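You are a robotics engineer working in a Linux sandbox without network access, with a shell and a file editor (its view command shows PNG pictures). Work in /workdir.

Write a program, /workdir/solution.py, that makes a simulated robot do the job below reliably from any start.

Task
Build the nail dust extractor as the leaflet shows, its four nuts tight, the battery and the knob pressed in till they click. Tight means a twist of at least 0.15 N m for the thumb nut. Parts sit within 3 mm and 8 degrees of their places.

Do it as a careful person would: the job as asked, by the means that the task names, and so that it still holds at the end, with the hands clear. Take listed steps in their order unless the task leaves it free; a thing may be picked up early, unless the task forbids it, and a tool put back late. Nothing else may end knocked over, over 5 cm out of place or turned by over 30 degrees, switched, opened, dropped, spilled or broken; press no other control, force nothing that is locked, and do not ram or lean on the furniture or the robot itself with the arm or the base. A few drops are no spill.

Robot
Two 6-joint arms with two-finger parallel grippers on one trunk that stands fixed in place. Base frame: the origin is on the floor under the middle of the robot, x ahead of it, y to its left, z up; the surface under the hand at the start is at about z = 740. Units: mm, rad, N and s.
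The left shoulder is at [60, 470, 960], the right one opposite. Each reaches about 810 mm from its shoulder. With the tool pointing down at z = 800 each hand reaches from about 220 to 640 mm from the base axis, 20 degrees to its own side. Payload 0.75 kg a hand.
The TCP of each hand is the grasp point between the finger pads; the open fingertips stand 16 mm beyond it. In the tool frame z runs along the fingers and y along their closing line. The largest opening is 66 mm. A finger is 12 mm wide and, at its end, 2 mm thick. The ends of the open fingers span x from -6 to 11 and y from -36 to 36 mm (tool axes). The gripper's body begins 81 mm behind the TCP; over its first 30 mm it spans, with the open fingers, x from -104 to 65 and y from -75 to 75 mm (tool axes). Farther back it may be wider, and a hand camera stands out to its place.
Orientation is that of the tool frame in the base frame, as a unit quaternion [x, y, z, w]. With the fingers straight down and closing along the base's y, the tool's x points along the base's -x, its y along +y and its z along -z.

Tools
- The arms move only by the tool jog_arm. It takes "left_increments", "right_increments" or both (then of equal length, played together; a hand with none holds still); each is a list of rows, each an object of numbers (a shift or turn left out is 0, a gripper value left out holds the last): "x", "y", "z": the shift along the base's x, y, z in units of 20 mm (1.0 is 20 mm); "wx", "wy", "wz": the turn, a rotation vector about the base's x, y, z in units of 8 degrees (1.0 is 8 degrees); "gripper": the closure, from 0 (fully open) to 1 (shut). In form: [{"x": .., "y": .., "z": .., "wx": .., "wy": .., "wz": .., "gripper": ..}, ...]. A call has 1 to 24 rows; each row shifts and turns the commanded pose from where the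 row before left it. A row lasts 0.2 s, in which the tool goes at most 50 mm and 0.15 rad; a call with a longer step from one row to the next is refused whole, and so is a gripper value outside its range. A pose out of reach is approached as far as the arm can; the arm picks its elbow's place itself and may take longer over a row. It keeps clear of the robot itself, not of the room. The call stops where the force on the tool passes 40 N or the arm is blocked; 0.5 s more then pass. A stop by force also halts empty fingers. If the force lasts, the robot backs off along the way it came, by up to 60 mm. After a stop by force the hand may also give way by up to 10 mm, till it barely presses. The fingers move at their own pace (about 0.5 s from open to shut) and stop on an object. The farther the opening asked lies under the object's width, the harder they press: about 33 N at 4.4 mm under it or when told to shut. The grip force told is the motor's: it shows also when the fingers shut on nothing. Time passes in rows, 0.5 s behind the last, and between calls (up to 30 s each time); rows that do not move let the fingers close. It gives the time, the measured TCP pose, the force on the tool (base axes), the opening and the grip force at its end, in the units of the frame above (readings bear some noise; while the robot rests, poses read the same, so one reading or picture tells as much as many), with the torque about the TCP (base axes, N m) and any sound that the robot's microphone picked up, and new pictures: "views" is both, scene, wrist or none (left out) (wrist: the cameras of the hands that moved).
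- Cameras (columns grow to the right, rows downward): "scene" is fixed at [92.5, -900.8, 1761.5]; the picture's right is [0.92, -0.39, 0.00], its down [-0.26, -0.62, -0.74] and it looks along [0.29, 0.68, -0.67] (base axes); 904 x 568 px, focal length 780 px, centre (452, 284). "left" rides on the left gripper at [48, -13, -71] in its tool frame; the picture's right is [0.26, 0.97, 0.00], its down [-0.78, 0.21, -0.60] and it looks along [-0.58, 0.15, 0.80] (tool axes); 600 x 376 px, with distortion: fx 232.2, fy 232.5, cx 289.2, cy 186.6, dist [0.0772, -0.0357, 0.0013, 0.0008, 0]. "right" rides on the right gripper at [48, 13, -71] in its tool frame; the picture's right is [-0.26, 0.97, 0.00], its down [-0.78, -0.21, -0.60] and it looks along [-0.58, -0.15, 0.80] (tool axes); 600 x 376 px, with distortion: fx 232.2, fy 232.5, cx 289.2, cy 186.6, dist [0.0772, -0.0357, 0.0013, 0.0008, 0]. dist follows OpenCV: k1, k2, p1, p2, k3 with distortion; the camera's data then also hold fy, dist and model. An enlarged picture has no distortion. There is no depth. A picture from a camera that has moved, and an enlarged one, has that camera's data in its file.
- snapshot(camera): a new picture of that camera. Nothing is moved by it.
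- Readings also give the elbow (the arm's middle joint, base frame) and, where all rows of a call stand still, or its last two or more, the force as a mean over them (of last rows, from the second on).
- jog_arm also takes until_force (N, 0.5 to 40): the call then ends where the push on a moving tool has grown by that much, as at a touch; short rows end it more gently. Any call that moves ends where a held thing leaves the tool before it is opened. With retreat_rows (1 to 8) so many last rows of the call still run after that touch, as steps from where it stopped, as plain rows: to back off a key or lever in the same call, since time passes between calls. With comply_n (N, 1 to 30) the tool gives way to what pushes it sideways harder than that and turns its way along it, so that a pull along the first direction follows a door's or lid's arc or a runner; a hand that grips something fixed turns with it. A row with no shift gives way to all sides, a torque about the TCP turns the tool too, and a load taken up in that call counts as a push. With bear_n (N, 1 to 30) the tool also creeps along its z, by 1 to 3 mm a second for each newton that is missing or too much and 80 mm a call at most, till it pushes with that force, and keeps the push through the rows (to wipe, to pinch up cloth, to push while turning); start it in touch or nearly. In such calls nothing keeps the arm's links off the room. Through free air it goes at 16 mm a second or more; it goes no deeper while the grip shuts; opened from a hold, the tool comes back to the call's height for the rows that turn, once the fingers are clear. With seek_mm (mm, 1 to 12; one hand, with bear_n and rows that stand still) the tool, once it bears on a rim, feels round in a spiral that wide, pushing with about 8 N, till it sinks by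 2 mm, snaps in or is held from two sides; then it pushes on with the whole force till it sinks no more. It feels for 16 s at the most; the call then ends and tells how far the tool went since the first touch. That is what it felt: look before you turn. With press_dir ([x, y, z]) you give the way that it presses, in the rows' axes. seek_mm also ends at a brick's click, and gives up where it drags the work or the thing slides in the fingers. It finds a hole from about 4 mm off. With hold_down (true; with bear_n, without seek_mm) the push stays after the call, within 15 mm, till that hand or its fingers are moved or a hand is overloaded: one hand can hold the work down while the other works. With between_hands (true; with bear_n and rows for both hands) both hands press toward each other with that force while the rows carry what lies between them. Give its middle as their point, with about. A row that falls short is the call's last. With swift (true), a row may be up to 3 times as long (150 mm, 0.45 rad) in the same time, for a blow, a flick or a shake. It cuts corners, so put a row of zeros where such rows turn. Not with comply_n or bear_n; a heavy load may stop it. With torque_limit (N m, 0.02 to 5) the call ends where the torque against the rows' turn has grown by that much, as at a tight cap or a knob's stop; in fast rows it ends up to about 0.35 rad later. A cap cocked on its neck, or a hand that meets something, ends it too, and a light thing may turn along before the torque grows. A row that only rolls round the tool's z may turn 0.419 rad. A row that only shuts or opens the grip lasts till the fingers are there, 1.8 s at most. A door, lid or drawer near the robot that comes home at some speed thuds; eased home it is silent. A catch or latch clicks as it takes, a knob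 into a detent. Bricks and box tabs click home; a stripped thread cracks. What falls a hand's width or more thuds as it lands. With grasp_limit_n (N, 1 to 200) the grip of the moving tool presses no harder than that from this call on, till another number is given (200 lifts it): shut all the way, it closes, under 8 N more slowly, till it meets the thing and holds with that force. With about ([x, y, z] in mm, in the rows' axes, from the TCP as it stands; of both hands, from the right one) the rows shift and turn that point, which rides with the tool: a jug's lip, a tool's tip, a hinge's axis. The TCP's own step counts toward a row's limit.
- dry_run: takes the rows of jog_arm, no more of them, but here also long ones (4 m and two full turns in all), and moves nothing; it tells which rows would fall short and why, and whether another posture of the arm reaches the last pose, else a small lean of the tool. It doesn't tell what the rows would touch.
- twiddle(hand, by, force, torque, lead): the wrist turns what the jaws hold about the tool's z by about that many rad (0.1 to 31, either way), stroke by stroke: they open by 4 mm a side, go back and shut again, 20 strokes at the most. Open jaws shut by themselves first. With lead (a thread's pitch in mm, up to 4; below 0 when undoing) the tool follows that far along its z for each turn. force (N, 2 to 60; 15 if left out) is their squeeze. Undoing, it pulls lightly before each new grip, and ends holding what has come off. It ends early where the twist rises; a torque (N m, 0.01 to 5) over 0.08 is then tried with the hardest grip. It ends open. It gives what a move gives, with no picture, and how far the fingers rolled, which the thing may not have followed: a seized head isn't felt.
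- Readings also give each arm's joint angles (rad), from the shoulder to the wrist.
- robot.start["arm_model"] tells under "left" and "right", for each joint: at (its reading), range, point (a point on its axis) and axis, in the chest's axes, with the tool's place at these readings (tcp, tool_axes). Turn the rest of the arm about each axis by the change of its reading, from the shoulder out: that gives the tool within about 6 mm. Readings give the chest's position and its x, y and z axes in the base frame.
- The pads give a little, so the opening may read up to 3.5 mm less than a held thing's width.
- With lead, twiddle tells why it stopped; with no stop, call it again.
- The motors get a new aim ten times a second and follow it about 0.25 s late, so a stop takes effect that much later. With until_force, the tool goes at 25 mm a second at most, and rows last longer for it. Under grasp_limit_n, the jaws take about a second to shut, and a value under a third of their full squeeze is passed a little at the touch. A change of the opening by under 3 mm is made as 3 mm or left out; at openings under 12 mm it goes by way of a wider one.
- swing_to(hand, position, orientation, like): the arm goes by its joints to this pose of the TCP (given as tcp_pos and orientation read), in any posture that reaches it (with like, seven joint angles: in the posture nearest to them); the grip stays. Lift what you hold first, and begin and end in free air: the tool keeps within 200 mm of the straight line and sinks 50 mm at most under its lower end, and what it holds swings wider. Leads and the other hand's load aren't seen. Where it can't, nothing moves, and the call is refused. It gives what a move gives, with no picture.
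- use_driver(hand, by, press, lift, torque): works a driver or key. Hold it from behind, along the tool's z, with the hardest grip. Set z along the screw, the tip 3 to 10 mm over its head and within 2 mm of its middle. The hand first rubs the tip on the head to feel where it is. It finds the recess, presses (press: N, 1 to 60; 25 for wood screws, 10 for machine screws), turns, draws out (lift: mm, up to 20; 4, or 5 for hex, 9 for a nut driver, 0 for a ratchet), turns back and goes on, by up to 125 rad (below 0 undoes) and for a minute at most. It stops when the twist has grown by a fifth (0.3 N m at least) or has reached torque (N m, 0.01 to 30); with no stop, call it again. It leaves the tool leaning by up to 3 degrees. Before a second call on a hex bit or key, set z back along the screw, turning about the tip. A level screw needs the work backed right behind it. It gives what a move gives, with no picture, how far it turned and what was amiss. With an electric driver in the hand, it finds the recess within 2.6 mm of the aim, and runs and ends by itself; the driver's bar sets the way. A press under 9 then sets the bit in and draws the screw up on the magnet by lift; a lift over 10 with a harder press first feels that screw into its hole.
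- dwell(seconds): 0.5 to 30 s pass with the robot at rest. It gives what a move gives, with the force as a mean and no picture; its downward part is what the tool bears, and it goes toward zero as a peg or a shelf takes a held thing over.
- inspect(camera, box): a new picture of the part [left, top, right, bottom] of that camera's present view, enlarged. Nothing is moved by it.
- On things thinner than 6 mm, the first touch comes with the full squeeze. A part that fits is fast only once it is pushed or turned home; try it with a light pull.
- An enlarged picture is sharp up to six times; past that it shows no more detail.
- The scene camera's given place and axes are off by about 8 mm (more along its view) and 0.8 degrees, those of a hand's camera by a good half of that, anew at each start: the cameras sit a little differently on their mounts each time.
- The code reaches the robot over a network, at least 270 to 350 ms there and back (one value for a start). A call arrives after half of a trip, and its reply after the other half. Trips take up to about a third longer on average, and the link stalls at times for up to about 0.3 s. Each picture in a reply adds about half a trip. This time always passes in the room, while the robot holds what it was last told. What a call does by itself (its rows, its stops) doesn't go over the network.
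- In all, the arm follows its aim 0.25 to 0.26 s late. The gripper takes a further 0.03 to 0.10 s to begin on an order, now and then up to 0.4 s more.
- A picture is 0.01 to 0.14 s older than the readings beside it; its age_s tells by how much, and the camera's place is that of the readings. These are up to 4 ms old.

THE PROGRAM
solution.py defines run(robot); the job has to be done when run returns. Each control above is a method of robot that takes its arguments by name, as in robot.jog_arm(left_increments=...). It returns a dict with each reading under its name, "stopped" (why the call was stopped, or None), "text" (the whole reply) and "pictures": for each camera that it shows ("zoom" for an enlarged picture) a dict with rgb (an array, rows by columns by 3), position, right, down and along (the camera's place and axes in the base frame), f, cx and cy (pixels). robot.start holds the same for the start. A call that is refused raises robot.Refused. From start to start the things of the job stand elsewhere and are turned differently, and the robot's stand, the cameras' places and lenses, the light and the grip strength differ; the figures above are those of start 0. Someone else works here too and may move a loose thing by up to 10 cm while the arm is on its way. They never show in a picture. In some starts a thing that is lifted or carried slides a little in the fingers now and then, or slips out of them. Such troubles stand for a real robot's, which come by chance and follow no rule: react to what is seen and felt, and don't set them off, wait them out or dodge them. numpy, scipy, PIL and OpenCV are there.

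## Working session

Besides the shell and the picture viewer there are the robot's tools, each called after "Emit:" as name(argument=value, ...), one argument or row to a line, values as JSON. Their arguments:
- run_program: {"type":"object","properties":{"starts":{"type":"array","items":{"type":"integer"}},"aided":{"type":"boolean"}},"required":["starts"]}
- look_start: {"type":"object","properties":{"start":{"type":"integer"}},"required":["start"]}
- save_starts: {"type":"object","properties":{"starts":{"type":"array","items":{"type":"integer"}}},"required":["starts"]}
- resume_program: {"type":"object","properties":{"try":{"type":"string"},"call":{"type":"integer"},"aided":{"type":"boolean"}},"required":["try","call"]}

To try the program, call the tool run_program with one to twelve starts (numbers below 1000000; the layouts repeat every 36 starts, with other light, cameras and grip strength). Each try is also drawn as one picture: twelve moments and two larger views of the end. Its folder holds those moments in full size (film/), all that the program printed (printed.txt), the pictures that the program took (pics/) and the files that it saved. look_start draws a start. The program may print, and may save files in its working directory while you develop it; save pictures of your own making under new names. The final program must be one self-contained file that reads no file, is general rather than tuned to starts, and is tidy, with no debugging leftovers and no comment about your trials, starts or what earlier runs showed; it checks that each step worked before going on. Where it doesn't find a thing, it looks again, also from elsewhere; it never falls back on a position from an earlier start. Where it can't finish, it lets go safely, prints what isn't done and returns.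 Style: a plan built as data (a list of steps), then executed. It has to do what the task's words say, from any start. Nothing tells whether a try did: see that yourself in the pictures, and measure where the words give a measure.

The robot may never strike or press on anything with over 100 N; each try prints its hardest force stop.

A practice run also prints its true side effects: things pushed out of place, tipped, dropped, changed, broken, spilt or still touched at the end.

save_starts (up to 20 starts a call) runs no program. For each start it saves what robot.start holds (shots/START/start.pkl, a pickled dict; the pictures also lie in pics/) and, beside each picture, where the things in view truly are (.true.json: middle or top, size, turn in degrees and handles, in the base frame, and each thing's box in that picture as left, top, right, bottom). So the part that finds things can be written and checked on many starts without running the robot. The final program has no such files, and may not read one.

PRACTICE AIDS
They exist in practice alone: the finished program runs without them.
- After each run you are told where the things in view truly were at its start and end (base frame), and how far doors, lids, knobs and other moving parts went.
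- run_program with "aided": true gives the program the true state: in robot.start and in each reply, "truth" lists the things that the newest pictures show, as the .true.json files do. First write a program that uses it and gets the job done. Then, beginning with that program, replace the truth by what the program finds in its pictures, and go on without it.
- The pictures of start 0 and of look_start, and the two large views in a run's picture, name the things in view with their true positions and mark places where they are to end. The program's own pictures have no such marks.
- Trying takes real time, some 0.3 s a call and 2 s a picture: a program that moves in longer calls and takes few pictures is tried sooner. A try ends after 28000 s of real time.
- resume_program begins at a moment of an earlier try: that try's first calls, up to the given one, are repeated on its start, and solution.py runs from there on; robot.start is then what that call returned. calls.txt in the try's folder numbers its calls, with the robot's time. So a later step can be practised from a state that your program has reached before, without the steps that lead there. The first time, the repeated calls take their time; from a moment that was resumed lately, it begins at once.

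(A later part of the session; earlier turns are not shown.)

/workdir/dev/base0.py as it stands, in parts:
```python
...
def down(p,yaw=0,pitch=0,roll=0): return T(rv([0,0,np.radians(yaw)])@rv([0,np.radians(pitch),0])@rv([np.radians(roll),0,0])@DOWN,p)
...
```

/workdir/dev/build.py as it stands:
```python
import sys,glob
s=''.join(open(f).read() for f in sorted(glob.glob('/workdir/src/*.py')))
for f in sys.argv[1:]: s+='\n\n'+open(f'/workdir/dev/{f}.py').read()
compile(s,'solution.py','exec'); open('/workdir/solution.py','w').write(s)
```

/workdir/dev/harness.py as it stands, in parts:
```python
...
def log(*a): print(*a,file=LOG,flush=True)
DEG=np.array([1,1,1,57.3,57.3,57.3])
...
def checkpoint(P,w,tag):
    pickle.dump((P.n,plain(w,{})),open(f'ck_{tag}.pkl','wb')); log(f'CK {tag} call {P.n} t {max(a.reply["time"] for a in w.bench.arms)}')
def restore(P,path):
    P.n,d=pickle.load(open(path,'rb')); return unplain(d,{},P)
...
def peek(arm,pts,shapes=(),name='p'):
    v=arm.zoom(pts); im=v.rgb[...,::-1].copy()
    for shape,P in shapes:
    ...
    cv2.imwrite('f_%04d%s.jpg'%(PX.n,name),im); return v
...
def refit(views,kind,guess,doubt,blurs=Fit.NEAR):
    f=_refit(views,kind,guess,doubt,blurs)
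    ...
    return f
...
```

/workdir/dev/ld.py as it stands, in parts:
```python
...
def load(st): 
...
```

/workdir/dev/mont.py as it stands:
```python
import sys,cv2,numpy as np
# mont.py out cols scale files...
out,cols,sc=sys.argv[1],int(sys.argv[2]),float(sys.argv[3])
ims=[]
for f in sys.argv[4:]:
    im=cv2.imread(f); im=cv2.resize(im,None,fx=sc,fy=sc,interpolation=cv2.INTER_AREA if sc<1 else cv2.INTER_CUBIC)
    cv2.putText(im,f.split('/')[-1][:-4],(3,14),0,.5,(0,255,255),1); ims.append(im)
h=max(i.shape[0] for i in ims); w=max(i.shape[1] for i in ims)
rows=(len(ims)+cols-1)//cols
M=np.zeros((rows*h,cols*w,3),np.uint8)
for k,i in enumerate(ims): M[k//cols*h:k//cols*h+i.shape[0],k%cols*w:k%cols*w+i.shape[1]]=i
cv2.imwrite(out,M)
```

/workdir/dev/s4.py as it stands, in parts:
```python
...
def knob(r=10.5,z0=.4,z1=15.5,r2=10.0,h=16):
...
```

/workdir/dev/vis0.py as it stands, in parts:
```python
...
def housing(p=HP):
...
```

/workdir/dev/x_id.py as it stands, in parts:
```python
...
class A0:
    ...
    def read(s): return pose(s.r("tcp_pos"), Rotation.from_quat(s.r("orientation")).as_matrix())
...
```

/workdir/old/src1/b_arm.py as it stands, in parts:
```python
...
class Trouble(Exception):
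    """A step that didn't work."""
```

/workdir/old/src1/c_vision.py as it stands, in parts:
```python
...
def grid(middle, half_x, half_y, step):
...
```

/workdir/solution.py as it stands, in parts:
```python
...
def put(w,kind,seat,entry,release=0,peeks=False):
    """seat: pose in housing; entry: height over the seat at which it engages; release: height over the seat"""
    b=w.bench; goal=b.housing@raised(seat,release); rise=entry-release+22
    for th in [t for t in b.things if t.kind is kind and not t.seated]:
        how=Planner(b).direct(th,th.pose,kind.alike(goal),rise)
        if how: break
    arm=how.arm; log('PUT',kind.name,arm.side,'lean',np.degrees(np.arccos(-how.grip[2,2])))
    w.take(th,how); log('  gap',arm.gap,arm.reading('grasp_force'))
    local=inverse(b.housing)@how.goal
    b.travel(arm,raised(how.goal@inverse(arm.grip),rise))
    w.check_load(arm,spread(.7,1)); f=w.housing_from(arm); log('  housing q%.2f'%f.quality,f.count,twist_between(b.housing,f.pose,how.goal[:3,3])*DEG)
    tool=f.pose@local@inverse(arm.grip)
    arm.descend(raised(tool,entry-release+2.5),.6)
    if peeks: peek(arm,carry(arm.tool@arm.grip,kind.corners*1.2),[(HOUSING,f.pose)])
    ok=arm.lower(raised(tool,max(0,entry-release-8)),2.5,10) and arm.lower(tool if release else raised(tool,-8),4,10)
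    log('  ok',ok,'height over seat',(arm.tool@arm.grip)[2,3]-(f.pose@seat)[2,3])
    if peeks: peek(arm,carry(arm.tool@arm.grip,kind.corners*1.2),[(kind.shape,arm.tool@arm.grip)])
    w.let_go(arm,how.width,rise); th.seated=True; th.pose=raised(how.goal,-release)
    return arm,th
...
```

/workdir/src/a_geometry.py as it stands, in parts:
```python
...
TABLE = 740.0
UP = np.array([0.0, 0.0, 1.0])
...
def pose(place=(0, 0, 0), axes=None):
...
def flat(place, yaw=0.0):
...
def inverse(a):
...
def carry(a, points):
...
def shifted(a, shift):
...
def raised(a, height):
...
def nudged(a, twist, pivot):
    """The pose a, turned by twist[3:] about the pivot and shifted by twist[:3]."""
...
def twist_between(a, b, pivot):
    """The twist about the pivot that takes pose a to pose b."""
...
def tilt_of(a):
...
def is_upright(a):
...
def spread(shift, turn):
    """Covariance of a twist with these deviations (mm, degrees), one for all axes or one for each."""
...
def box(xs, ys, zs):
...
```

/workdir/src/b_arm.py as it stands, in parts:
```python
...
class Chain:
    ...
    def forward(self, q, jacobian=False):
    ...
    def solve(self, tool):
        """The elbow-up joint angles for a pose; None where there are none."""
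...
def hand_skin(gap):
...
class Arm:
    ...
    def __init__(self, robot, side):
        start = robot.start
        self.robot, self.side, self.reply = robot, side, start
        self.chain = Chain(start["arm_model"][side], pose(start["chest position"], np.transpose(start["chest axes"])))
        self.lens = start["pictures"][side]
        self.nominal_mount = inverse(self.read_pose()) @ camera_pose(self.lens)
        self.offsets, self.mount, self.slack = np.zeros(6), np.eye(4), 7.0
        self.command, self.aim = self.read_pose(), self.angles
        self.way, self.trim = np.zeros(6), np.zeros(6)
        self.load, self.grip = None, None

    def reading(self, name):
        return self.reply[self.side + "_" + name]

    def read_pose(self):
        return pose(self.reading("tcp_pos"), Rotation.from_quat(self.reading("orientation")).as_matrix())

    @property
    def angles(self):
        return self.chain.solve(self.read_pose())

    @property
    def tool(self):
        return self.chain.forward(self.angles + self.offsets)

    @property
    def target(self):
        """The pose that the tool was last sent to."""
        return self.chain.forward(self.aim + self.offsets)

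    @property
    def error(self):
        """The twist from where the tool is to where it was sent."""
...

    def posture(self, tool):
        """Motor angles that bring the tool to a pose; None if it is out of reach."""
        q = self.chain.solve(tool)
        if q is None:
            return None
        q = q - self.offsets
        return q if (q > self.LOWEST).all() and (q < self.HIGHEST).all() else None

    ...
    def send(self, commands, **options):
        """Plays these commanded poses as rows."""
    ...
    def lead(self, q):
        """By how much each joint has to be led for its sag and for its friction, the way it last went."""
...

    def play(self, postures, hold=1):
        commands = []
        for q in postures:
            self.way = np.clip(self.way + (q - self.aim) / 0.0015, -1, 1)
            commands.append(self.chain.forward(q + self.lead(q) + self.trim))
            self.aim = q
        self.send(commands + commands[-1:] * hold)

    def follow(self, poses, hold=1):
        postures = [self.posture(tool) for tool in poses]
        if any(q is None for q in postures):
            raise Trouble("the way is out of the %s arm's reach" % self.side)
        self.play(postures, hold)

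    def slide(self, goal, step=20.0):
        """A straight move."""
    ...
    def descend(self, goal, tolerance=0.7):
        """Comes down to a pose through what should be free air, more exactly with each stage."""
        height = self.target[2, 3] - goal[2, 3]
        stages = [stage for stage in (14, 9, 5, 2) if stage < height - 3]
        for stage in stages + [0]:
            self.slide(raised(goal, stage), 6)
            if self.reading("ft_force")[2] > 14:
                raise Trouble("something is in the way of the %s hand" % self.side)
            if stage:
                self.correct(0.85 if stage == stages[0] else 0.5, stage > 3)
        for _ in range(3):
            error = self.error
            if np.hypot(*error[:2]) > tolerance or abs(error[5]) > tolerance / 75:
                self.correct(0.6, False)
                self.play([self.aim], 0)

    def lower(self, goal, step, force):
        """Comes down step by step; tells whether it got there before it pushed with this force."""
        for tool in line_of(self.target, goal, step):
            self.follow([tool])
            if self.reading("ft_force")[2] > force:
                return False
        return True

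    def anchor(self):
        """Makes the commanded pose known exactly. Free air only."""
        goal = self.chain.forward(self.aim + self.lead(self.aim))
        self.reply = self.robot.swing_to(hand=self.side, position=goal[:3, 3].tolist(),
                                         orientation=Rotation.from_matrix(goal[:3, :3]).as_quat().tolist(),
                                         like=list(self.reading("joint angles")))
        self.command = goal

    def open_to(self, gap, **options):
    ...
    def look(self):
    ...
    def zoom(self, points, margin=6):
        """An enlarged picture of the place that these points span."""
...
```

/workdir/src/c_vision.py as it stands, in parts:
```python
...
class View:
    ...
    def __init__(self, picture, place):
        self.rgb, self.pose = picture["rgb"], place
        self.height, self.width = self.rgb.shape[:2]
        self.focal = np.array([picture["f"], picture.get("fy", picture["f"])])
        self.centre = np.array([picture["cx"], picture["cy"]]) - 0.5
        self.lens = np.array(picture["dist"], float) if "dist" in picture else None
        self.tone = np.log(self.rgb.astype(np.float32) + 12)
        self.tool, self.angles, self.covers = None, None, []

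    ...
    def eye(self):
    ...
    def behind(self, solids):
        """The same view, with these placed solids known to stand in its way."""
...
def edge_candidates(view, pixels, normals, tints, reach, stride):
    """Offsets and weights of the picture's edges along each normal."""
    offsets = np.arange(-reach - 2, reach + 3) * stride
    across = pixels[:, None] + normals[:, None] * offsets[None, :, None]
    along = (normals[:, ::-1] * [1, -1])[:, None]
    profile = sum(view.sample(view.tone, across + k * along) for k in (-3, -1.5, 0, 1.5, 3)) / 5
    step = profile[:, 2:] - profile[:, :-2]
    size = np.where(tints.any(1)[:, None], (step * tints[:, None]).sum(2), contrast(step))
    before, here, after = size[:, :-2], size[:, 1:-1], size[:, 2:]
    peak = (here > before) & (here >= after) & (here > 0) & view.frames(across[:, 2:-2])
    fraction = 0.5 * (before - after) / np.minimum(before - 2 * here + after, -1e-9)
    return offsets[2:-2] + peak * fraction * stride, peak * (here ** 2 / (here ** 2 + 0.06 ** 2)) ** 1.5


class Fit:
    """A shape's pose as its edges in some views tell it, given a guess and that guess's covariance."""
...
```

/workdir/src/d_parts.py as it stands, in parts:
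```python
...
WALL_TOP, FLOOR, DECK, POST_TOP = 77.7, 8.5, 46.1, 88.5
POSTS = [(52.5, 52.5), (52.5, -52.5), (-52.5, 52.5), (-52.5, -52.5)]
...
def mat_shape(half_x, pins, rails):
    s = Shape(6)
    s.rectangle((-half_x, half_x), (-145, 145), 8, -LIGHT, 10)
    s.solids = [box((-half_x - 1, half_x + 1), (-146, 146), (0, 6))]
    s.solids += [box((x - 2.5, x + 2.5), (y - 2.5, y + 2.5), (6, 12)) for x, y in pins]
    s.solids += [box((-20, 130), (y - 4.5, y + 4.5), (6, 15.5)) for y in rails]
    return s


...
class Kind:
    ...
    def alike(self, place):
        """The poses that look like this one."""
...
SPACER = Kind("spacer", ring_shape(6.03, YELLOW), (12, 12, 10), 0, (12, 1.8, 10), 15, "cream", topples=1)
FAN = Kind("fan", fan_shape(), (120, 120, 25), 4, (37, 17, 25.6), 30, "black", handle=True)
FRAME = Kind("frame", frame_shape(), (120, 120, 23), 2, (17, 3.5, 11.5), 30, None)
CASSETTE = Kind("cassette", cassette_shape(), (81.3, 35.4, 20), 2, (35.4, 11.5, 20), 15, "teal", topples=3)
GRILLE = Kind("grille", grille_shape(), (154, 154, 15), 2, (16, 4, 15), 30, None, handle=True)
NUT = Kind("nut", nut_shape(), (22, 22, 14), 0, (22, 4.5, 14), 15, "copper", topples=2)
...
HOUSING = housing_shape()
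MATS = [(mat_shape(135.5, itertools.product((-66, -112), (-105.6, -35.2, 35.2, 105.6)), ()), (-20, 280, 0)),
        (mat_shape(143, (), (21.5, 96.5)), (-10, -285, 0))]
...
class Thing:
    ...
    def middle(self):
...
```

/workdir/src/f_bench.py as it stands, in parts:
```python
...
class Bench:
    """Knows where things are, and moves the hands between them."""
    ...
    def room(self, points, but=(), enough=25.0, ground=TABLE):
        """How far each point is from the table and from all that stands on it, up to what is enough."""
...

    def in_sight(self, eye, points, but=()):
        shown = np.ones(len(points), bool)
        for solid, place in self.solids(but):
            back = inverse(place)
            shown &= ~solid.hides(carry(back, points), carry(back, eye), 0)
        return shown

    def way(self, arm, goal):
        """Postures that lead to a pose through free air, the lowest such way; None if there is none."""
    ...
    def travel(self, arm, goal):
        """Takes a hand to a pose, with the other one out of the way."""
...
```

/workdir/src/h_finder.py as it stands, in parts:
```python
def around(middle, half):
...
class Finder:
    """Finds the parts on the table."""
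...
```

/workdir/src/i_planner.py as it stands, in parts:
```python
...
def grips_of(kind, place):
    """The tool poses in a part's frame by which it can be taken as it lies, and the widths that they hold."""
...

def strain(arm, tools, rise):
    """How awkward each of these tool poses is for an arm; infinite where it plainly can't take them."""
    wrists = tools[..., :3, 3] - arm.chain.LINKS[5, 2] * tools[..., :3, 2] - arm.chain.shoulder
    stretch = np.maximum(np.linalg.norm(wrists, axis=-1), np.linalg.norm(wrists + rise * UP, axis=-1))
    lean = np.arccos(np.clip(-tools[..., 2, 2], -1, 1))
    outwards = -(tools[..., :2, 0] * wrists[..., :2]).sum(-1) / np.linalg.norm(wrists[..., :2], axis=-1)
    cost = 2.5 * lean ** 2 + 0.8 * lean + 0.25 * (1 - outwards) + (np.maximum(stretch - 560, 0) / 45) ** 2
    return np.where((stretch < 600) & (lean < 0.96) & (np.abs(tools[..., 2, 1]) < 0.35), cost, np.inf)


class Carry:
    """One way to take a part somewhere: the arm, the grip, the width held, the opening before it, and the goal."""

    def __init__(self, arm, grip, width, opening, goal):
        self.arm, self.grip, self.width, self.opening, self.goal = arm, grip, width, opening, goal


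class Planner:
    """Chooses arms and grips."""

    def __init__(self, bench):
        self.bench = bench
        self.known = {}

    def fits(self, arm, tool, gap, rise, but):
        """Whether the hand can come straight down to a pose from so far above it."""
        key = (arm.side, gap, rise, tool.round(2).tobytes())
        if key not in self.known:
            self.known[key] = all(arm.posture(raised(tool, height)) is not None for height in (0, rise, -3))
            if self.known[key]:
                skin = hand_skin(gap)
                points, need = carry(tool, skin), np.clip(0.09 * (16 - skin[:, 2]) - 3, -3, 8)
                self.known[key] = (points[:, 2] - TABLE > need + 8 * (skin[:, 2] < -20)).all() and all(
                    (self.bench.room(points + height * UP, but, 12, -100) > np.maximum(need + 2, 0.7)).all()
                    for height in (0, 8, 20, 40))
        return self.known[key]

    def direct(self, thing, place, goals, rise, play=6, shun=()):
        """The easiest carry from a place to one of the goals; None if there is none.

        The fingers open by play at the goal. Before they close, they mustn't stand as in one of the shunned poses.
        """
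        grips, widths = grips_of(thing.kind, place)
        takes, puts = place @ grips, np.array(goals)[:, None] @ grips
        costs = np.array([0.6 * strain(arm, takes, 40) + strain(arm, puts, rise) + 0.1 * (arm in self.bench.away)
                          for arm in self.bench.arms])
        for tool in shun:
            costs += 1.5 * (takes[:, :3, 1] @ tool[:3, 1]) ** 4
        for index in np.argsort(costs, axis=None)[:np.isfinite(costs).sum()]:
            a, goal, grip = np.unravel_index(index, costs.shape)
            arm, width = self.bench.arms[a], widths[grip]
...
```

```bash
cd /workdir && python - <<'EOF'
p='src/b_arm.py'; s=open(p).read()
a=s.index('    def play(self'); b=s.index('    def follow(self')
s=s[:a]+'''    def command_for(self, q):
        self.way = np.clip(self.way + (q - self.aim) / 0.0015, -1, 1)
        self.aim = q
        return self.chain.forward(q + self.lead(q) + self.trim)

    def play(self, postures, hold=1):
        commands = [self.command_for(q) for q in postures]
        self.send(commands + commands[-1:] * hold)

'''+s[b:]
a=s.index('    def lower(self'); b=s.index('    def anchor(self')
s=s[:a]+'''    def sink(self, height, step, force):
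        """Goes straight down step by step; tells whether it got to the height before it pushed with the force."""
        while self.tool[2, 3] > height:
            if self.push > force or self.error[2] < -8 - 2 * force:
                return False
            self.follow([raised(self.target, -min(step, max(1, self.tool[2, 3] - height + 0.5)))])
        return True

    def relieve(self):
        """Ends the push without lifting."""
        q = self.posture(raised(self.target, max(0, -self.error[2])))
        self.aim = self.aim if q is None else q
        self.play([self.aim], 0)

'''+s[b:]
s=s.replace('''            if self.reading("ft_force")[2] > 14:''','''            if self.push > 10:''')
s=s.replace('''    def posture(self, tool):''','''    @property
    def push(self):
        """The downward force, less the joints' friction on the way down."""
        return self.reading("ft_force")[2] - 3.5

    def posture(self, tool):''')
s=s.replace("self.load, self.grip = None, None","self.load, self.grip, self.width = None, None, 0.0")
open(p,'w').write(s)

p='src/c_vision.py'; s=open(p).read()
s=s.replace("self.tool, self.angles, self.covers = None, None, []","self.tool, self.angles, self.covers, self.tinted = None, None, [], True")
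s=s.replace("np.where(tints.any(1)[:, None], ","np.where(tints.any(1)[:, None] & view.tinted, ")
open(p,'w').write(s)

p='src/d_parts.py'; s=open(p).read()
s=s.replace("(37, 17, 25.6)","(40, 17, 25.6)")
s=s.replace("s.solids += [box((-20, 130), (y - 4.5, y + 4.5), (6, 15.5)) for y in rails]","s.solids += [box((-20, 130), (y - 4.5, y + 4.5), (6, 15.5)) for y in rails]")
open(p,'w').write(s)

p='src/f_bench.py'; s=open(p).read()
s=s.replace('''    def in_sight(self''','''    def support(self, spot, span):
        """The height at which a thing this wide lies with its middle over a spot."""
        for shape, place in self.mats:
            x, y, _ = carry(inverse(place), spot)
            if shape is MATS[1][0] and span > 140 and -5 < x < 115 and abs(y - 59) < 22:
                return TABLE + 16
            if abs(x) < 120 and abs(y) < 130:
                return TABLE + 8
        return TABLE

    def in_sight(self''')
open(p,'w').write(s)

p='src/i_planner.py'; s=open(p).read()
a=s.index('class Carry:')
s=s[:a]+'''class Carry:
    """One way to take a part somewhere: the arm, the grip, the width held, the opening before it, and the goal."""

    def __init__(self, thing, arm, grip, width, opening, goal, cost):
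        self.thing, self.arm, self.grip, self.width, self.opening = thing, arm, grip, width, opening
        self.goal, self.cost, self.last = goal, cost, True


class Planner:
    """Chooses arms, grips, and places to put a part down on its way."""
    REGRIP = 1.5

    def __init__(self, bench, shunned=()):
        """shunned: tool poses at which a grip has failed."""
        self.bench, self.shunned = bench, shunned
        self.known = {}

    def fits(self, arm, tool, gap, rise, but):
        """Whether the hand can come straight down to a pose from so far above it."""
        key = (arm.side, gap, rise, tool.round(2).tobytes())
        if key not in self.known:
            self.known[key] = all(arm.posture(raised(tool, height)) is not None for height in (0, rise, -12))
            if self.known[key]:
                skin = hand_skin(gap)
                points, need = carry(tool, skin), np.clip(0.07 * (16 - skin[:, 2]) - 3, -3, 8)
                self.known[key] = (points[:, 2] - TABLE > need + 8 * (skin[:, 2] < -20)).all() and all(
                    (self.bench.room(points + height * UP, but, 12, -100) > np.maximum(need + 2, 1.0)).all()
                    for height in (0, 8, 20, 40))
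        return self.known[key]

    def efforts(self, takes, puts, rise):
        """The cost for each arm of each pair of tool poses."""
        costs = np.array([0.6 * strain(arm, takes, 40) + strain(arm, puts, rise) + 0.1 * (arm in self.bench.away)
                          for arm in self.bench.arms])
        for tool in self.shunned:
            near = np.linalg.norm(takes[..., :3, 3] - tool[:3, 3], axis=-1) < 30
            costs += 1.5 * near * (takes[..., :3, 1] @ tool[:3, 1]) ** 4
        return costs

    def direct(self, thing, place, goals, rise, play):
        """The easiest carry from a place to one of the goals, where the fingers open by play; None if there is none."""
        grips, widths = grips_of(thing.kind, place)
        takes, puts = place @ grips, np.array(goals)[:, None] @ grips
        costs = self.efforts(takes, puts, rise)
        for index in np.argsort(costs, axis=None)[:np.isfinite(costs).sum()]:
            a, goal, grip = np.unravel_index(index, costs.shape)
            arm, width = self.bench.arms[a], widths[grip]
            opening = next((width + more for more in (13, 7) if self.fits(arm, takes[grip], width + more, 40, [thing])), None)
            if opening and self.fits(arm, puts[goal, grip], width + play, rise, [thing]):
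                return Carry(thing, arm, grips[grip], width, opening, goals[goal], costs[a, goal, grip])
        return None

    def resting_places(self, thing, stance):
        """For each free spot, the poses in which a part can lie there in this stance."""
        bench, half = self.bench, np.abs(stance[:3, :3]) @ thing.kind.size / 2
        floor = grid([*bench.middle[:2], TABLE], 320, 480, 4)
        free = [(bench.room(floor + level * UP, [thing], 8) > 5.5) & (floor[:, 0] > bench.middle[0] - 180) for level in (6, 14, 22, 30)]
        outline = np.array(list(itertools.product(*(np.linspace(-h, h, int(h / 3) + 2) for h in half[:2]), [0])))
        for spot in grid([*bench.middle[:2], 0], 175, 350, 25):
            spot[2] = bench.support(spot, 2 * half[:2].min())
            level, places = int(spot[2] - TABLE) // 8, []
            for yaw in np.arange(24) * np.pi / 12:
                x, y, _ = np.rint((carry(flat(spot, yaw), outline) - floor[0]) / 4).astype(int).T
                if free[level][161 * y + x].all() and free[level + 1][161 * y + x].all():
                    places.append(flat(spot, yaw) @ stance)
            if places:
                yield np.array(places)

    def route(self, thing, goals, rise, play):
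        """The first carry of the easiest way to one of the goals, with at most one stop; None if there is none."""
        kind, best = thing.kind, self.direct(thing, thing.pose, goals, rise, play)
        if best and best.cost < self.REGRIP + 0.8:
            return best
        stops, grips = [], grips_of(kind, thing.pose)[0]
        for stance in stances_near(kind, thing.pose):
            next_grips = grips_of(kind, stance)[0]
            puts = np.array(goals)[:, None] @ next_grips
            ends = np.array([strain(arm, puts, rise).min(0) for arm in self.bench.arms])
            for places in self.resting_places(thing, stance):
                there = self.efforts(thing.pose @ grips, places[:, None] @ grips, 40).min((0, 2))
                onwards = np.array([0.6 * strain(arm, places[:, None] @ next_grips, 40) for arm in self.bench.arms])
                costs = self.REGRIP + 0.6 * there + (onwards + ends[:, None]).min((0, 2))
                stops += [(costs[i], places[i]) for i in np.argsort(costs)[:2]]
        for bound, place in sorted(stops, key=lambda stop: stop[0])[:60]:
            if bound + 0.2 > (best.cost if best else 50):
                break
            first = self.direct(thing, thing.pose, [raised(place, 2 * (tilt_of(place @ inverse(thing.pose)) > 1))], 40, 6)
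            second = first and self.direct(thing, place, goals, rise, play)
            if second and (not best or self.REGRIP + 0.6 * first.cost + second.cost < best.cost):
                best, first.last, first.cost = first, False, self.REGRIP + 0.6 * first.cost + second.cost
        return best

    def next_carry(self, things, goals, rise, play):
        """What to do first to get one of these like parts to one of the goals."""
        def cost_of(how):
            return how.cost if how else np.inf
        things = sorted(things, key=lambda thing: cost_of(self.direct(thing, thing.pose, goals, rise, play)))
        for thing in things:
            how = self.route(thing, goals, rise, play)
            if not how and not is_upright(thing.pose):
                spots = sorted(self.resting_places(thing, np.eye(4)), key=lambda places: abs(places[0, 1, 3] - self.bench.middle[1]))
                how = self.route(thing, [raised(place, 2) for places in spots[:40:4] for place in places[::2]], 40, 6)
                if how:
                    how.last = False
            if how:
                return how
        raise Trouble("no hand can get the %s to its place" % things[0].kind.name)
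'''
s=s.replace('''def strain(arm''','''def stances_near(kind, place):
    """The stances that one carry can give a part that lies so, and that don't take it farther from upright."""
    tilt = tilt_of(place)
    return [stance for stance in kind.stances if tilt - 2.2 < tilt_of(stance) < min(tilt + 0.7, 2.2)]


def strain(arm''')
open(p,'w').write(s)
EOF
cat > src/j_worker.py <<'EOF'


# ---------------------------------------------------------------- handling

class Lost(Trouble):
    """A part that isn't where it was, on the table or in the hand."""


class Worker:
    """Takes parts up and puts them down."""

    def __init__(self, robot):
        self.bench = Bench(robot)
        self.finder = Finder(self.bench)

    def close_view(self, arm, kind, place, margin):
        return arm.zoom(carry(place, kind.middle + (kind.corners - kind.middle) * (1 + margin / kind.radius)), 2)

    def check_place(self, arm, thing):
        """Makes sure from above that a part still lies where it did, and tells its place more exactly."""
        view = self.close_view(arm, thing.kind, thing.pose, 10)
        tilt = 0.3 if thing.kind.radius < 15 else 1
        fit = refit([view], thing.kind, thing.pose, spread([2, 2, 0.8], [tilt, tilt, 2]), Fit.WIDE)
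        if fit.quality < 0.5:
            raise Lost("the %s has moved" % thing.kind.name)
        thing.pose = fit.pose

    def check_load(self, arm):
        """Makes sure that a part is still in the hand, and tells how it sits there."""
        kind = arm.load.kind
        if arm.gap < arm.width - 5:
            raise Lost("the %s has left the hand" % kind.name)
        view = self.close_view(arm, kind, arm.tool @ arm.grip, 8)
        view.tinted = kind is not SPACER
        fit = refit([view], kind, view.tool @ arm.grip, spread([1.2, 1.2, 0.7], 1.5))
        arm.grip = inverse(view.tool) @ fit.pose

    def take(self, how):
        arm, thing, kind = how.arm, how.thing, how.thing.kind
        arm.open_to(how.opening)
        self.bench.travel(arm, raised(thing.pose @ how.grip, 40))
        self.check_place(arm, thing)
        arm.descend(thing.pose @ how.grip, 1.0)
        arm.open_to(0, grasp_limit_n=kind.squeeze)
        offset = (inverse(arm.tool) @ thing.pose @ how.grip)[:3, 3]
        if not -5 < arm.gap - how.width < 2.5:
            raise Lost("the fingers missed the %s" % kind.name)
        arm.load, arm.grip, arm.width = thing, shifted(inverse(how.grip), offset * [1, 0, 1]), how.width
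        arm.slide(raised(arm.target, 40), 6)
        self.check_load(arm)

    def let_go(self, arm, rise, play=6):
        arm.relieve()
        arm.load.pose = arm.tool @ arm.grip
        arm.open_to(arm.width + play)
        arm.load = None
        arm.slide(raised(arm.target, rise), 8)

    def set_down(self, arm, place):
        """Puts what a hand holds down by touch."""
        thing = arm.load
        self.bench.travel(arm, raised(place @ inverse(arm.grip), 40))
        self.check_load(arm)
        tool = place @ inverse(arm.grip)
        arm.descend(raised(tool, 5), 1.5)
        arm.sink(tool[2, 3] - 6, 1.5, 3)
        self.let_go(arm, 40)

    def housing_from(self, arm):
        """The housing's pose as it shows from here."""
        view = arm.look()
        view = view.behind((solid, thing.pose) for thing in self.bench.things if thing.seated for solid in thing.kind.shape.solids)
        view.covers += view.load
        return Fit([view], HOUSING, self.bench.housing, spread([1.5, 1.5, 0.5], [0.1, 0.1, 0.4]), Fit.FINE)

    def fetch(self, kind, goal, rise, play):
        """Gets a part into a hand that can take it to the goal."""
        for _ in range(4):
            things = [thing for thing in self.bench.things if thing.kind is kind and not thing.seated]
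            how = Planner(self.bench).next_carry(things, kind.alike(goal), rise, play)
            self.take(how)
            if how.last:
                return how
            self.set_down(how.arm, how.goal)
        raise Trouble("the %s doesn't get within reach" % kind.name)
EOF
cat > dev/x_t1.py <<'EOF'
_take=Worker.take
def take(self,how):
    log('TAKE',how.thing.kind.name,how.thing.pose[:3,3],how.arm.side,'lean %.0f'%np.degrees(np.arccos(-(how.thing.pose@how.grip)[2,2].clip(-1,1))),'->%.0f'%np.degrees(np.arccos(-(how.goal@how.grip)[2,2].clip(-1,1))),'cost %.1f'%how.cost,how.last or how.goal[:3,3],'call',PX.n); _take(self,how); log('  gap',how.arm.gap,how.arm.reading('grasp_force'))
Worker.take=take
def put(w,kind,seat,entry,release=0,peeks=False,play=6,hold=False):
    b=w.bench; goal=b.housing@raised(seat,release); rise=entry-release+22
    how=w.fetch(kind,goal,rise,play); arm=how.arm; th=how.thing
    local=inverse(b.housing)@how.goal
    b.travel(arm,raised(how.goal@inverse(arm.grip),rise))
    w.check_load(arm); f=w.housing_from(arm); log('  housing q%.2f'%f.quality,f.count,twist_between(b.housing,f.pose,how.goal[:3,3])*DEG)
    tool=f.pose@local@inverse(arm.grip)
    arm.descend(raised(tool,entry-release+2.5),.6)
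    if peeks: peek(arm,carry(arm.tool@arm.grip,kind.corners*1.2),[(HOUSING,f.pose)])
    ok=arm.sink(tool[2,3]+max(0,entry-release-6),2.5,6) and arm.sink(tool[2,3]-(0 if release else 5),4,6)
    log('  ok',ok,'height over seat',(arm.tool@arm.grip)[2,3]-(f.pose@seat)[2,3])
    if peeks: peek(arm,carry(arm.tool@arm.grip,kind.corners*1.2),[(kind.shape,arm.tool@arm.grip)])
    if not hold: w.let_go(arm,rise,play); th.seated=True; th.pose=raised(how.goal,-release)
    return arm,th
def main(P):
    w=restore(P,'/workdir/runs/019_start15/ck_fan.pkl'); b=w.bench; TRACE[0]=True
    for x,y in POSTS: put(w,SPACER,pose((x,y,43.5)),POST_TOP-43.5,33)
    checkpoint(P,w,'spacers')
    put(w,FRAME,pose((0,0,53.5)),POST_TOP-53.5,peeks=True); checkpoint(P,w,'frame')
    for y in (26.7,-26.7): put(w,CASSETTE,pose((0,y,55.5)),10,peeks=True)
    checkpoint(P,w,'cass')
    put(w,GRILLE,pose((0,0,76.5)),12,peeks=True); checkpoint(P,w,'grille')
EOF
sed -i 's/rise=entry-release+22$/rise=max(entry-release+22,POST_TOP+15-seat[2,3]-release)/' dev/x_t1.py
python dev/build.py harness x_t1
```

```text
(no output)
```

Emit:
resume_program(
  try="019_start15",
  call=388,
)

```text
start 15: the program ran to its end; ended at 1230 s after 329 calls; force stops 0; side effects: none; picture: runs/020_start15/film.png
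truly, at the start (base frame, mm): extractor housing middle [460.0, 200.0, 784.0], turned -90.0 degrees; fan damper middle [270.0, 570.0, 745.0], turned 122.0 degrees; frame spacer middle [277.0, 527.0, 745.0], turned 1.0 degrees; fan damper middle [327.0, 329.0, 745.0], turned 92.0 degrees; frame spacer middle [289.0, 129.0, 745.0], turned -135.0 degrees; fan damper middle [288.0, 697.0, 745.0], turned 179.0 degrees; frame spacer middle [350.0, 470.0, 753.0], turned 80.0 degrees; fan damper middle [301.0, 663.0, 745.0], turned 18.0 degrees; frame spacer middle [291.0, 330.0, 745.0], turned -67.0 degrees; extractor fan middle [482.0, 638.0, 760.0], turned 137.0 degrees; filter frame middle [547.0, 407.0, 759.0], turned -125.0 degrees; filter cassette middle [546.0, -139.0, 758.0], turned -90.0 degrees; filter cassette middle [529.0, -312.0, 750.0], turned 113.0 degrees; extractor grille middle [497.0, -1.0, 763.0], turned 92.0 degrees; wrist rest middle [313.0, -147.0, 763.0], turned 80.0 degrees; thumb nut middle [282.0, 53.0, 747.0], turned 87.0 degrees
truly, at the end (base frame, mm): extractor housing middle [460.0, 200.0, 784.0], turned -90.0 degrees; extractor fan middle [436.0, 225.0, 770.0], turned 90.0 degrees; filter frame middle [435.0, 225.0, 804.0], turned -90.0 degrees; filter cassette middle [436.0, 252.0, 805.0], turned 90.0 degrees; filter cassette middle [436.0, 199.0, 805.0], turned -90.0 degrees; extractor grille middle [436.0, 226.0, 823.0], turned 90.0 degrees; wrist rest middle [313.0, -147.0, 763.0], turned 80.0 degrees; thumb nut middle [282.0, 53.0, 747.0], turned 87.0 degrees; thumb nut middle [375.0, -31.0, 755.0], turned 163.0 degrees; thumb nut middle [282.0, 295.0, 747.0], turned -176.0 degrees; thumb nut middle [305.0, 189.0, 747.0],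 turned 177.0 degrees; battery pack middle [444.0, -139.0, 769.0], turned -90.0 degrees; speed knob middle [281.0, -29.0, 748.0], turned 58.0 degrees; fan board middle [450.0, 485.0, 745.0], turned -90.0 degrees; grille board middle [450.0, -85.0, 748.0], turned -90.0 degrees; dust extractor leaflet middle [789.0, 219.0, 873.0], turned -94.0 degrees
```

```bash
cd /workdir && cat runs/020_start15/log.txt | cut -c1-200 | grep -v '^      '
```

```text
TAKE spacer [294.  333.  740.8] left lean 0 ->0 cost 0.0 True call 388
   fit spacer q0.75 91 [ 0.2  0.  -0.2 -0.   0.  -0. ]
   fit spacer q0.71 44 [ 0.3  0.3 -0.3 -0.1 -0.1  0. ]
  gap 10.8 14.7
   fit spacer q0.76 44 [ 0.1 -0.  -0.2 -0.1  0.  -0. ]
  housing q0.69 192 [-0.1  0.2 -0.   0.  -0.   0.1]
  ok True height over seat 32.77631965402861
TAKE spacer [275.5 530.3 741.5] left lean 0 ->0 cost 0.0 True call 422
   fit spacer q0.81 91 [ 0.4  0.  -0.4  0.  -0.   0. ]
   fit spacer q0.62 47 [-0.1  0.4 -0.5  0.1 -0.6 -0. ]
  gap 11.3 13.2
   fit spacer q0.76 46 [ 0.1 -0.1 -0.3 -0.1 -0.3  0. ]
  housing q0.75 284 [ 0.3  0.3 -0.1  0.1 -0.   0.1]
  ok True height over seat 32.761021200379105
TAKE spacer [349.9 474.8 749.5] left lean 0 ->0 cost 0.0 True call 455
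   fit spacer q0.91 91 [-0.  -0.4 -0.1  0.  -0.   0. ]
   fit spacer q0.66 46 [ 0.4  0.3 -0.6  0.4 -0.7  0. ]
  gap 11.0 14.2
   fit spacer q0.68 44 [ 0.2  0.1  0.1 -0.4 -0.3  0. ]
  housing q0.72 298 [-0.   0.1 -0.4 -0.  -0.  -0.1]
  ok True height over seat 32.68487865426289
TAKE spacer [296.2 132.4 740.9] left lean 0 ->0 cost 0.0 True call 483
   fit spacer q0.80 91 [-0.3 -0.2 -0.3  0.  -0.  -0. ]
   fit spacer q0.70 44 [ 0.4  0.1 -0.3 -0.2 -0.1  0. ]
  gap 10.8 14.2
   fit spacer q0.67 44 [ 0.1 -0.  -0.2 -0.2 -0.2  0. ]
  housing q0.78 313 [ 0.1 -0.3 -0.4  0.  -0.   0.1]
  ok True height over seat 32.90990884466112
CK spacers call 511 t 912.9
TAKE frame [548.2 415.  748.8] left lean 0 ->0 cost 0.1 True call 511
   fit frame q0.84 221 [ 0.2  0.3  0.8  0.1 -0.2 -0. ]
   fit frame q0.66 175 [ 1.7 -0.9  0.2  0.4 -1.3 -0.2]
  gap 16.1 29.8
   fit frame q0.76 175 [-0.1  0.2 -0.3  0.1  0.   0.1]
  housing q0.68 172 [-0.1  0.3  0.2  0.  -0.   0.1]
  ok False height over seat -0.2536722671976577
CK frame call 549 t 965.4
TAKE cassette [ 556.2 -131.6  750.3] right lean 10 ->10 cost 1.9 [339.9   6.3 748. ] call 549
   fit cassette q0.77 179 [ 0.3 -0.2  0.3 -0.8  0.   0.1]
   fit cassette q0.86 160 [-0.5  0.6 -0.5 -0.3  0.7  0.1]
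  gap 35.2 14.1
   fit cassette q0.86 159 [ 0.1 -0.1 -0.1 -0.  -0.1 -0. ]
TAKE cassette [340.6   7.  749. ] left lean 0 ->0 cost 0.2 True call 581
   fit cassette q0.86 142 [ 0.1  0.1  0.6  0.3 -0.2  0.3]
   fit cassette q0.77 158 [ 0.4  0.5 -0.9 -0.1  0.4  0.1]
  gap 35.2 15.1
   fit cassette q0.81 158 [-0.1 -0.  -0.2 -0.   0.1  0. ]
  housing q0.73 153 [ 0.4  0.  -0.2  0.  -0.  -0. ]
  ok False height over seat 0.1386382268210582
TAKE cassette [ 541.  -305.1  742.3] right lean 0 ->0 cost 1.6 [339.9   6.3 748. ] call 618
   fit cassette q0.88 179 [ 0.7 -0.2  1.  -0.2  0.1 -0.1]
   fit cassette q0.87 150 [-0.1  0.6 -0.3 -0.2  0.1 -0.1]
  gap 35.2 14.3
   fit cassette q0.85 142 [-0.  -0.2  0.2 -0.4  0.  -0. ]
TAKE cassette [339.7   7.4 749.3] left lean 0 ->0 cost 0.2 True call 647
   fit cassette q0.85 142 [ 0.3 -0.4  0.3  0.1 -0.2  0.3]
   fit cassette q0.80 157 [ 0.3  0.8 -0.7  0.4  0.5  0.2]
  gap 35.2 14.3
   fit cassette q0.82 158 [-0.1 -0.1 -0.1 -0.2  0.2  0. ]
  housing q0.78 192 [ 0.3  0.  -0.1  0.  -0.   0. ]
  ok False height over seat 1.0107265095155071
CK cass call 685 t 1183.9
TAKE grille [505.    6.8 755.9] left lean 15 ->15 cost 1.0 True call 685
   fit grille q0.89 694 [ 1.2 -0.9  1.8 -0.3 -0.3  0.1]
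   fit grille q0.75 551 [ 0.5  0.3  0.5 -0.  -1.6 -0.1]
  gap 14.7 29.6
   fit grille q0.78 553 [-0.1 -0.  -0.1  0.1  0.1  0.1]
  housing q0.00 0 [0. 0. 0. 0. 0. 0.]
  ok False height over seat 0.49340823530542366
CK grille call 717 t 1229.7
```

```bash
cd /workdir
python dev/mont.py out/m1.png 4 .75 $(ls runs/020_start15/f_*.jpg | awk -F_ '$3+0>515' | grep -E 'p.jpg|f_05[12]|f_06[89]|f_070' | head -16)
```

```text
(no output)
```

View /workdir/out/m1.png

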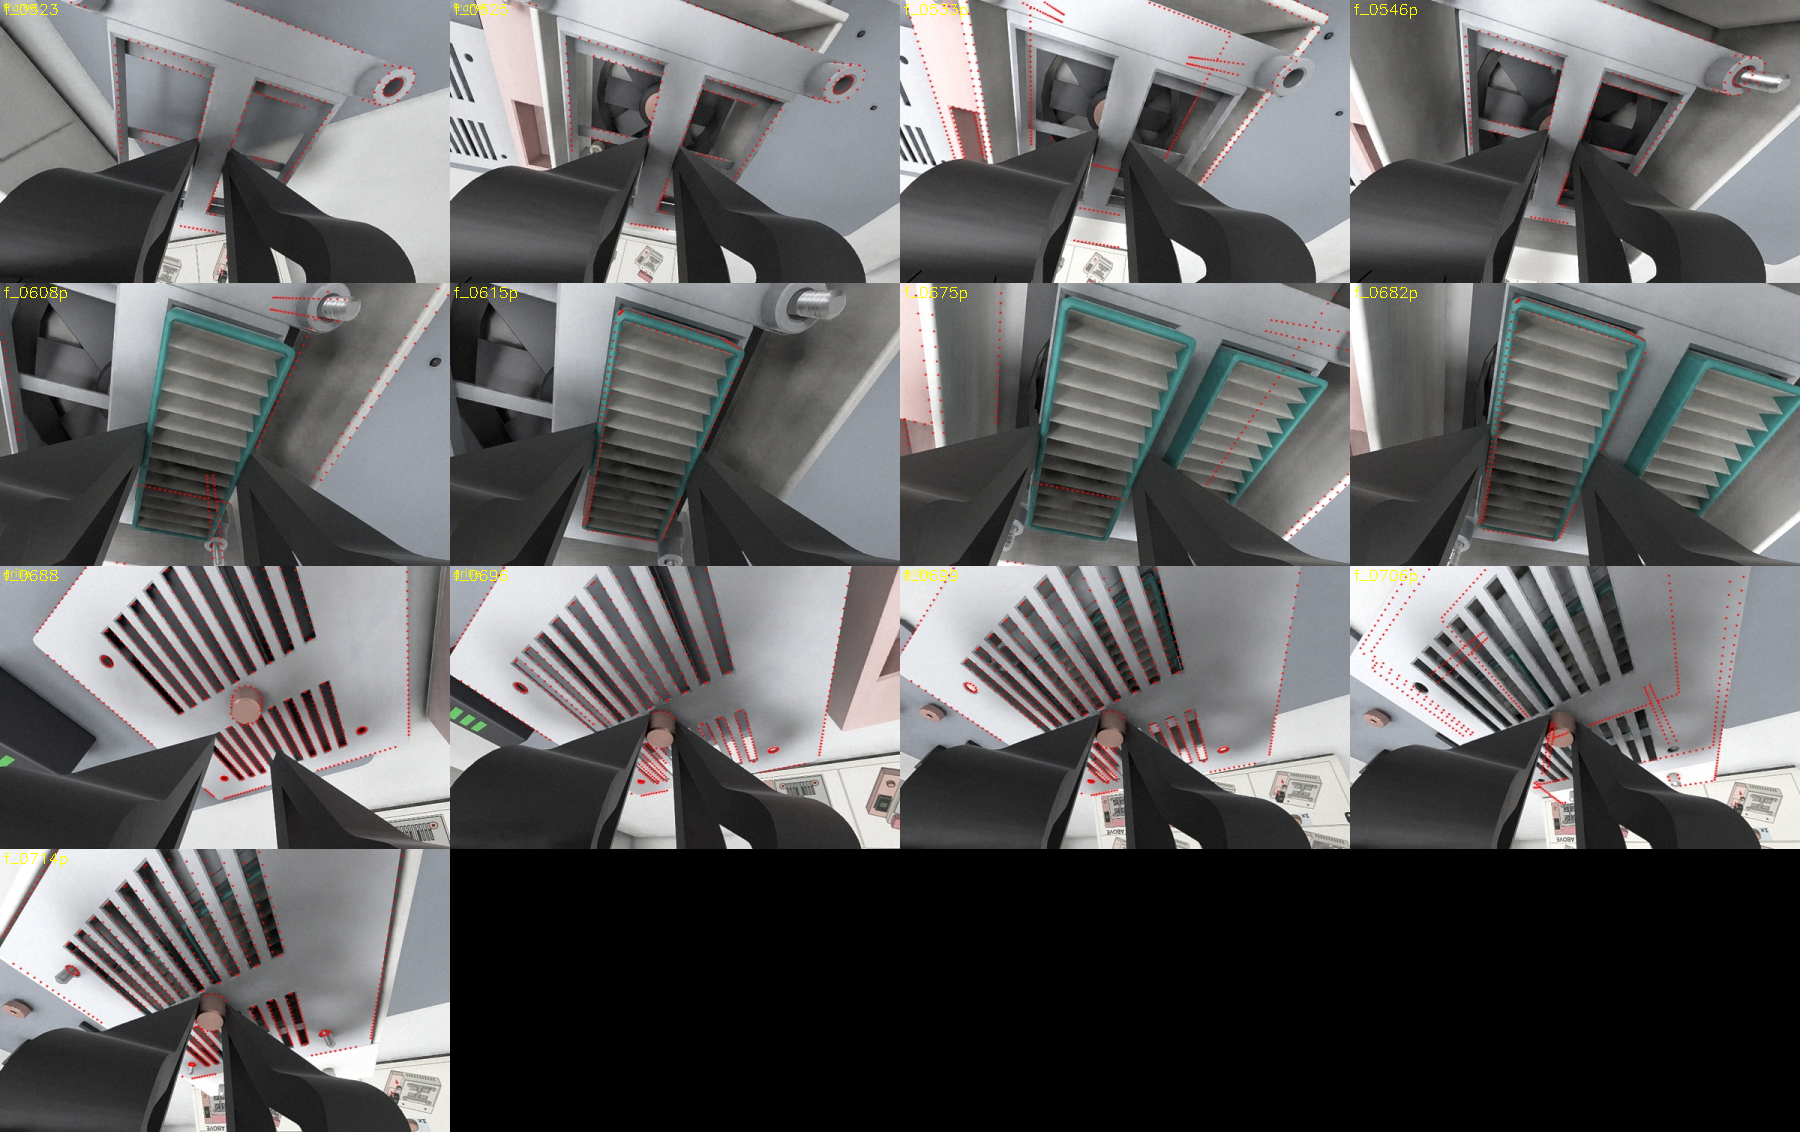

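```bash
cd /workdir && python - <<'EOF'
s=open('dev/x_t1.py').read()
open('dev/x_put.py','w').write(s[:s.index('def main')])
EOF
cat > dev/x_t4.py <<'EOF'
def st(arm,tag,ref):
    T=arm.tool; tq=np.array(arm.reading('ft_torque'))@arm.read_pose()[:3,2]
    log('  ',tag,PX.n,'z %.2f'%(T[2,3]-ref),'err',arm.error*DEG,'F',np.array(arm.reading('ft_force')),'tq %.2f'%tq,'lag5 %.0f'%(1000*(arm.chain.solve(arm.command)-arm.angles)[5]),'gap',arm.gap,arm.reading('grasp_force'))
def main(P):
    w=restore(P,'/workdir/runs/020_start15/ck_grille.pkl'); b=w.bench; TRACE[0]=True
    seat=pose((-52.5,52.5,78)); how=w.fetch(NUT,b.housing@seat,33,8); arm=how.arm
    b.travel(arm,raised(how.goal@inverse(arm.grip),33)); w.check_load(arm); f=w.housing_from(arm)
    tool=f.pose@inverse(b.housing)@how.goal@inverse(arm.grip); ref=tool[2,3]; axis=(f.pose@seat)[:3,3]
    arm.descend(raised(tool,13),.6); arm.sink(ref,1,3); st(arm,'touch',ref); TRACE[0]=False
    peek(arm,around(axis+8*UP,20)); checkpoint(P,w,'touch')
    base=arm.target; total=0
    def at(a,dz=0): return nudged(base,np.r_[0,0,dz,0,0,a],axis)
    start=0
    for k in range(12):
        for a in np.arange(start-.4,-1.7,-.4):
            dz=arm.tool[2,3]-base[2,3]-1.5
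            arm.follow([at(a+.27,dz),at(a+.13,dz),at(a,dz)]); total+=.4; st(arm,'turn %.1f'%total,ref)
            tq=np.array(arm.reading('ft_torque'))@arm.read_pose()[:3,2]
            if abs(tq)>.3: break
        else:
            arm.relieve(); dz=arm.target[2,3]-base[2,3]; arm.open_to(30); st(arm,'open',ref); peek(arm,around(axis+8*UP,20)); start=1.2
            arm.follow([at(x,dz) for x in np.linspace(a,start,24)]); arm.open_to(0,grasp_limit_n=15); st(arm,'shut',ref); continue
        break
    arm.open_to(30); peek(arm,around(axis+8*UP,20)); arm.load=None; arm.slide(raised(arm.target,40),8)
EOF
python dev/build.py harness x_put x_t4
```

```text
(no output)
```

Emit:
resume_program(
  try="020_start15",
  call=717,
)

```text
start 15: the program ran to its end; ended at 1551 s after 188 calls; force stops 0; side effects: none; picture: runs/021_start15/film.png
truly, at the start (base frame, mm): extractor housing middle [460.0, 200.0, 784.0], turned -90.0 degrees; fan damper middle [270.0, 570.0, 745.0], turned 122.0 degrees; frame spacer middle [277.0, 527.0, 745.0], turned 1.0 degrees; fan damper middle [327.0, 329.0, 745.0], turned 92.0 degrees; frame spacer middle [289.0, 129.0, 745.0], turned -135.0 degrees; fan damper middle [288.0, 697.0, 745.0], turned 179.0 degrees; frame spacer middle [350.0, 470.0, 753.0], turned 80.0 degrees; fan damper middle [301.0, 663.0, 745.0], turned 18.0 degrees; frame spacer middle [291.0, 330.0, 745.0], turned -67.0 degrees; extractor fan middle [482.0, 638.0, 760.0], turned 137.0 degrees; filter frame middle [547.0, 407.0, 759.0], turned -125.0 degrees; filter cassette middle [546.0, -139.0, 758.0], turned -90.0 degrees; filter cassette middle [529.0, -312.0, 750.0], turned 113.0 degrees; extractor grille middle [497.0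, -1.0, 763.0], turned 92.0 degrees; wrist rest middle [313.0, -147.0, 763.0], turned 80.0 degrees; thumb nut middle [282.0, 53.0, 747.0], turned 87.0 degrees
truly, at the end (base frame, mm): extractor housing middle [460.0, 199.0, 784.0], turned -90.0 degrees; extractor fan middle [436.0, 225.0, 770.0], turned 90.0 degrees; filter frame middle [435.0, 225.0, 804.0], turned -90.0 degrees; filter cassette middle [435.0, 252.0, 805.0], turned 90.0 degrees; filter cassette middle [435.0, 199.0, 805.0], turned -90.0 degrees; extractor grille middle [435.0, 226.0, 823.0], turned 90.0 degrees; wrist rest middle [313.0, -147.0, 763.0], turned 80.0 degrees; thumb nut middle [383.0, 278.0, 826.0], turned 167.0 degrees; thumb nut middle [375.0, -31.0, 755.0], turned 163.0 degrees; thumb nut middle [282.0, 295.0, 747.0], turned -176.0 degrees; thumb nut middle [305.0, 189.0, 747.0], turned 177.0 degrees; battery pack middle [444.0, -139.0, 769.0], turned -90.0 degrees; speed knob middle [281.0, -29.0, 748.0], turned 58.0 degrees; fan board middle [450.0, 485.0, 745.0], turned -90.0 degrees; grille board middle [450.0, -85.0, 748.0], turned -90.0 degrees; dust extractor leaflet middle [789.0, 219.0, 873.0], turned -94.0 degrees
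```

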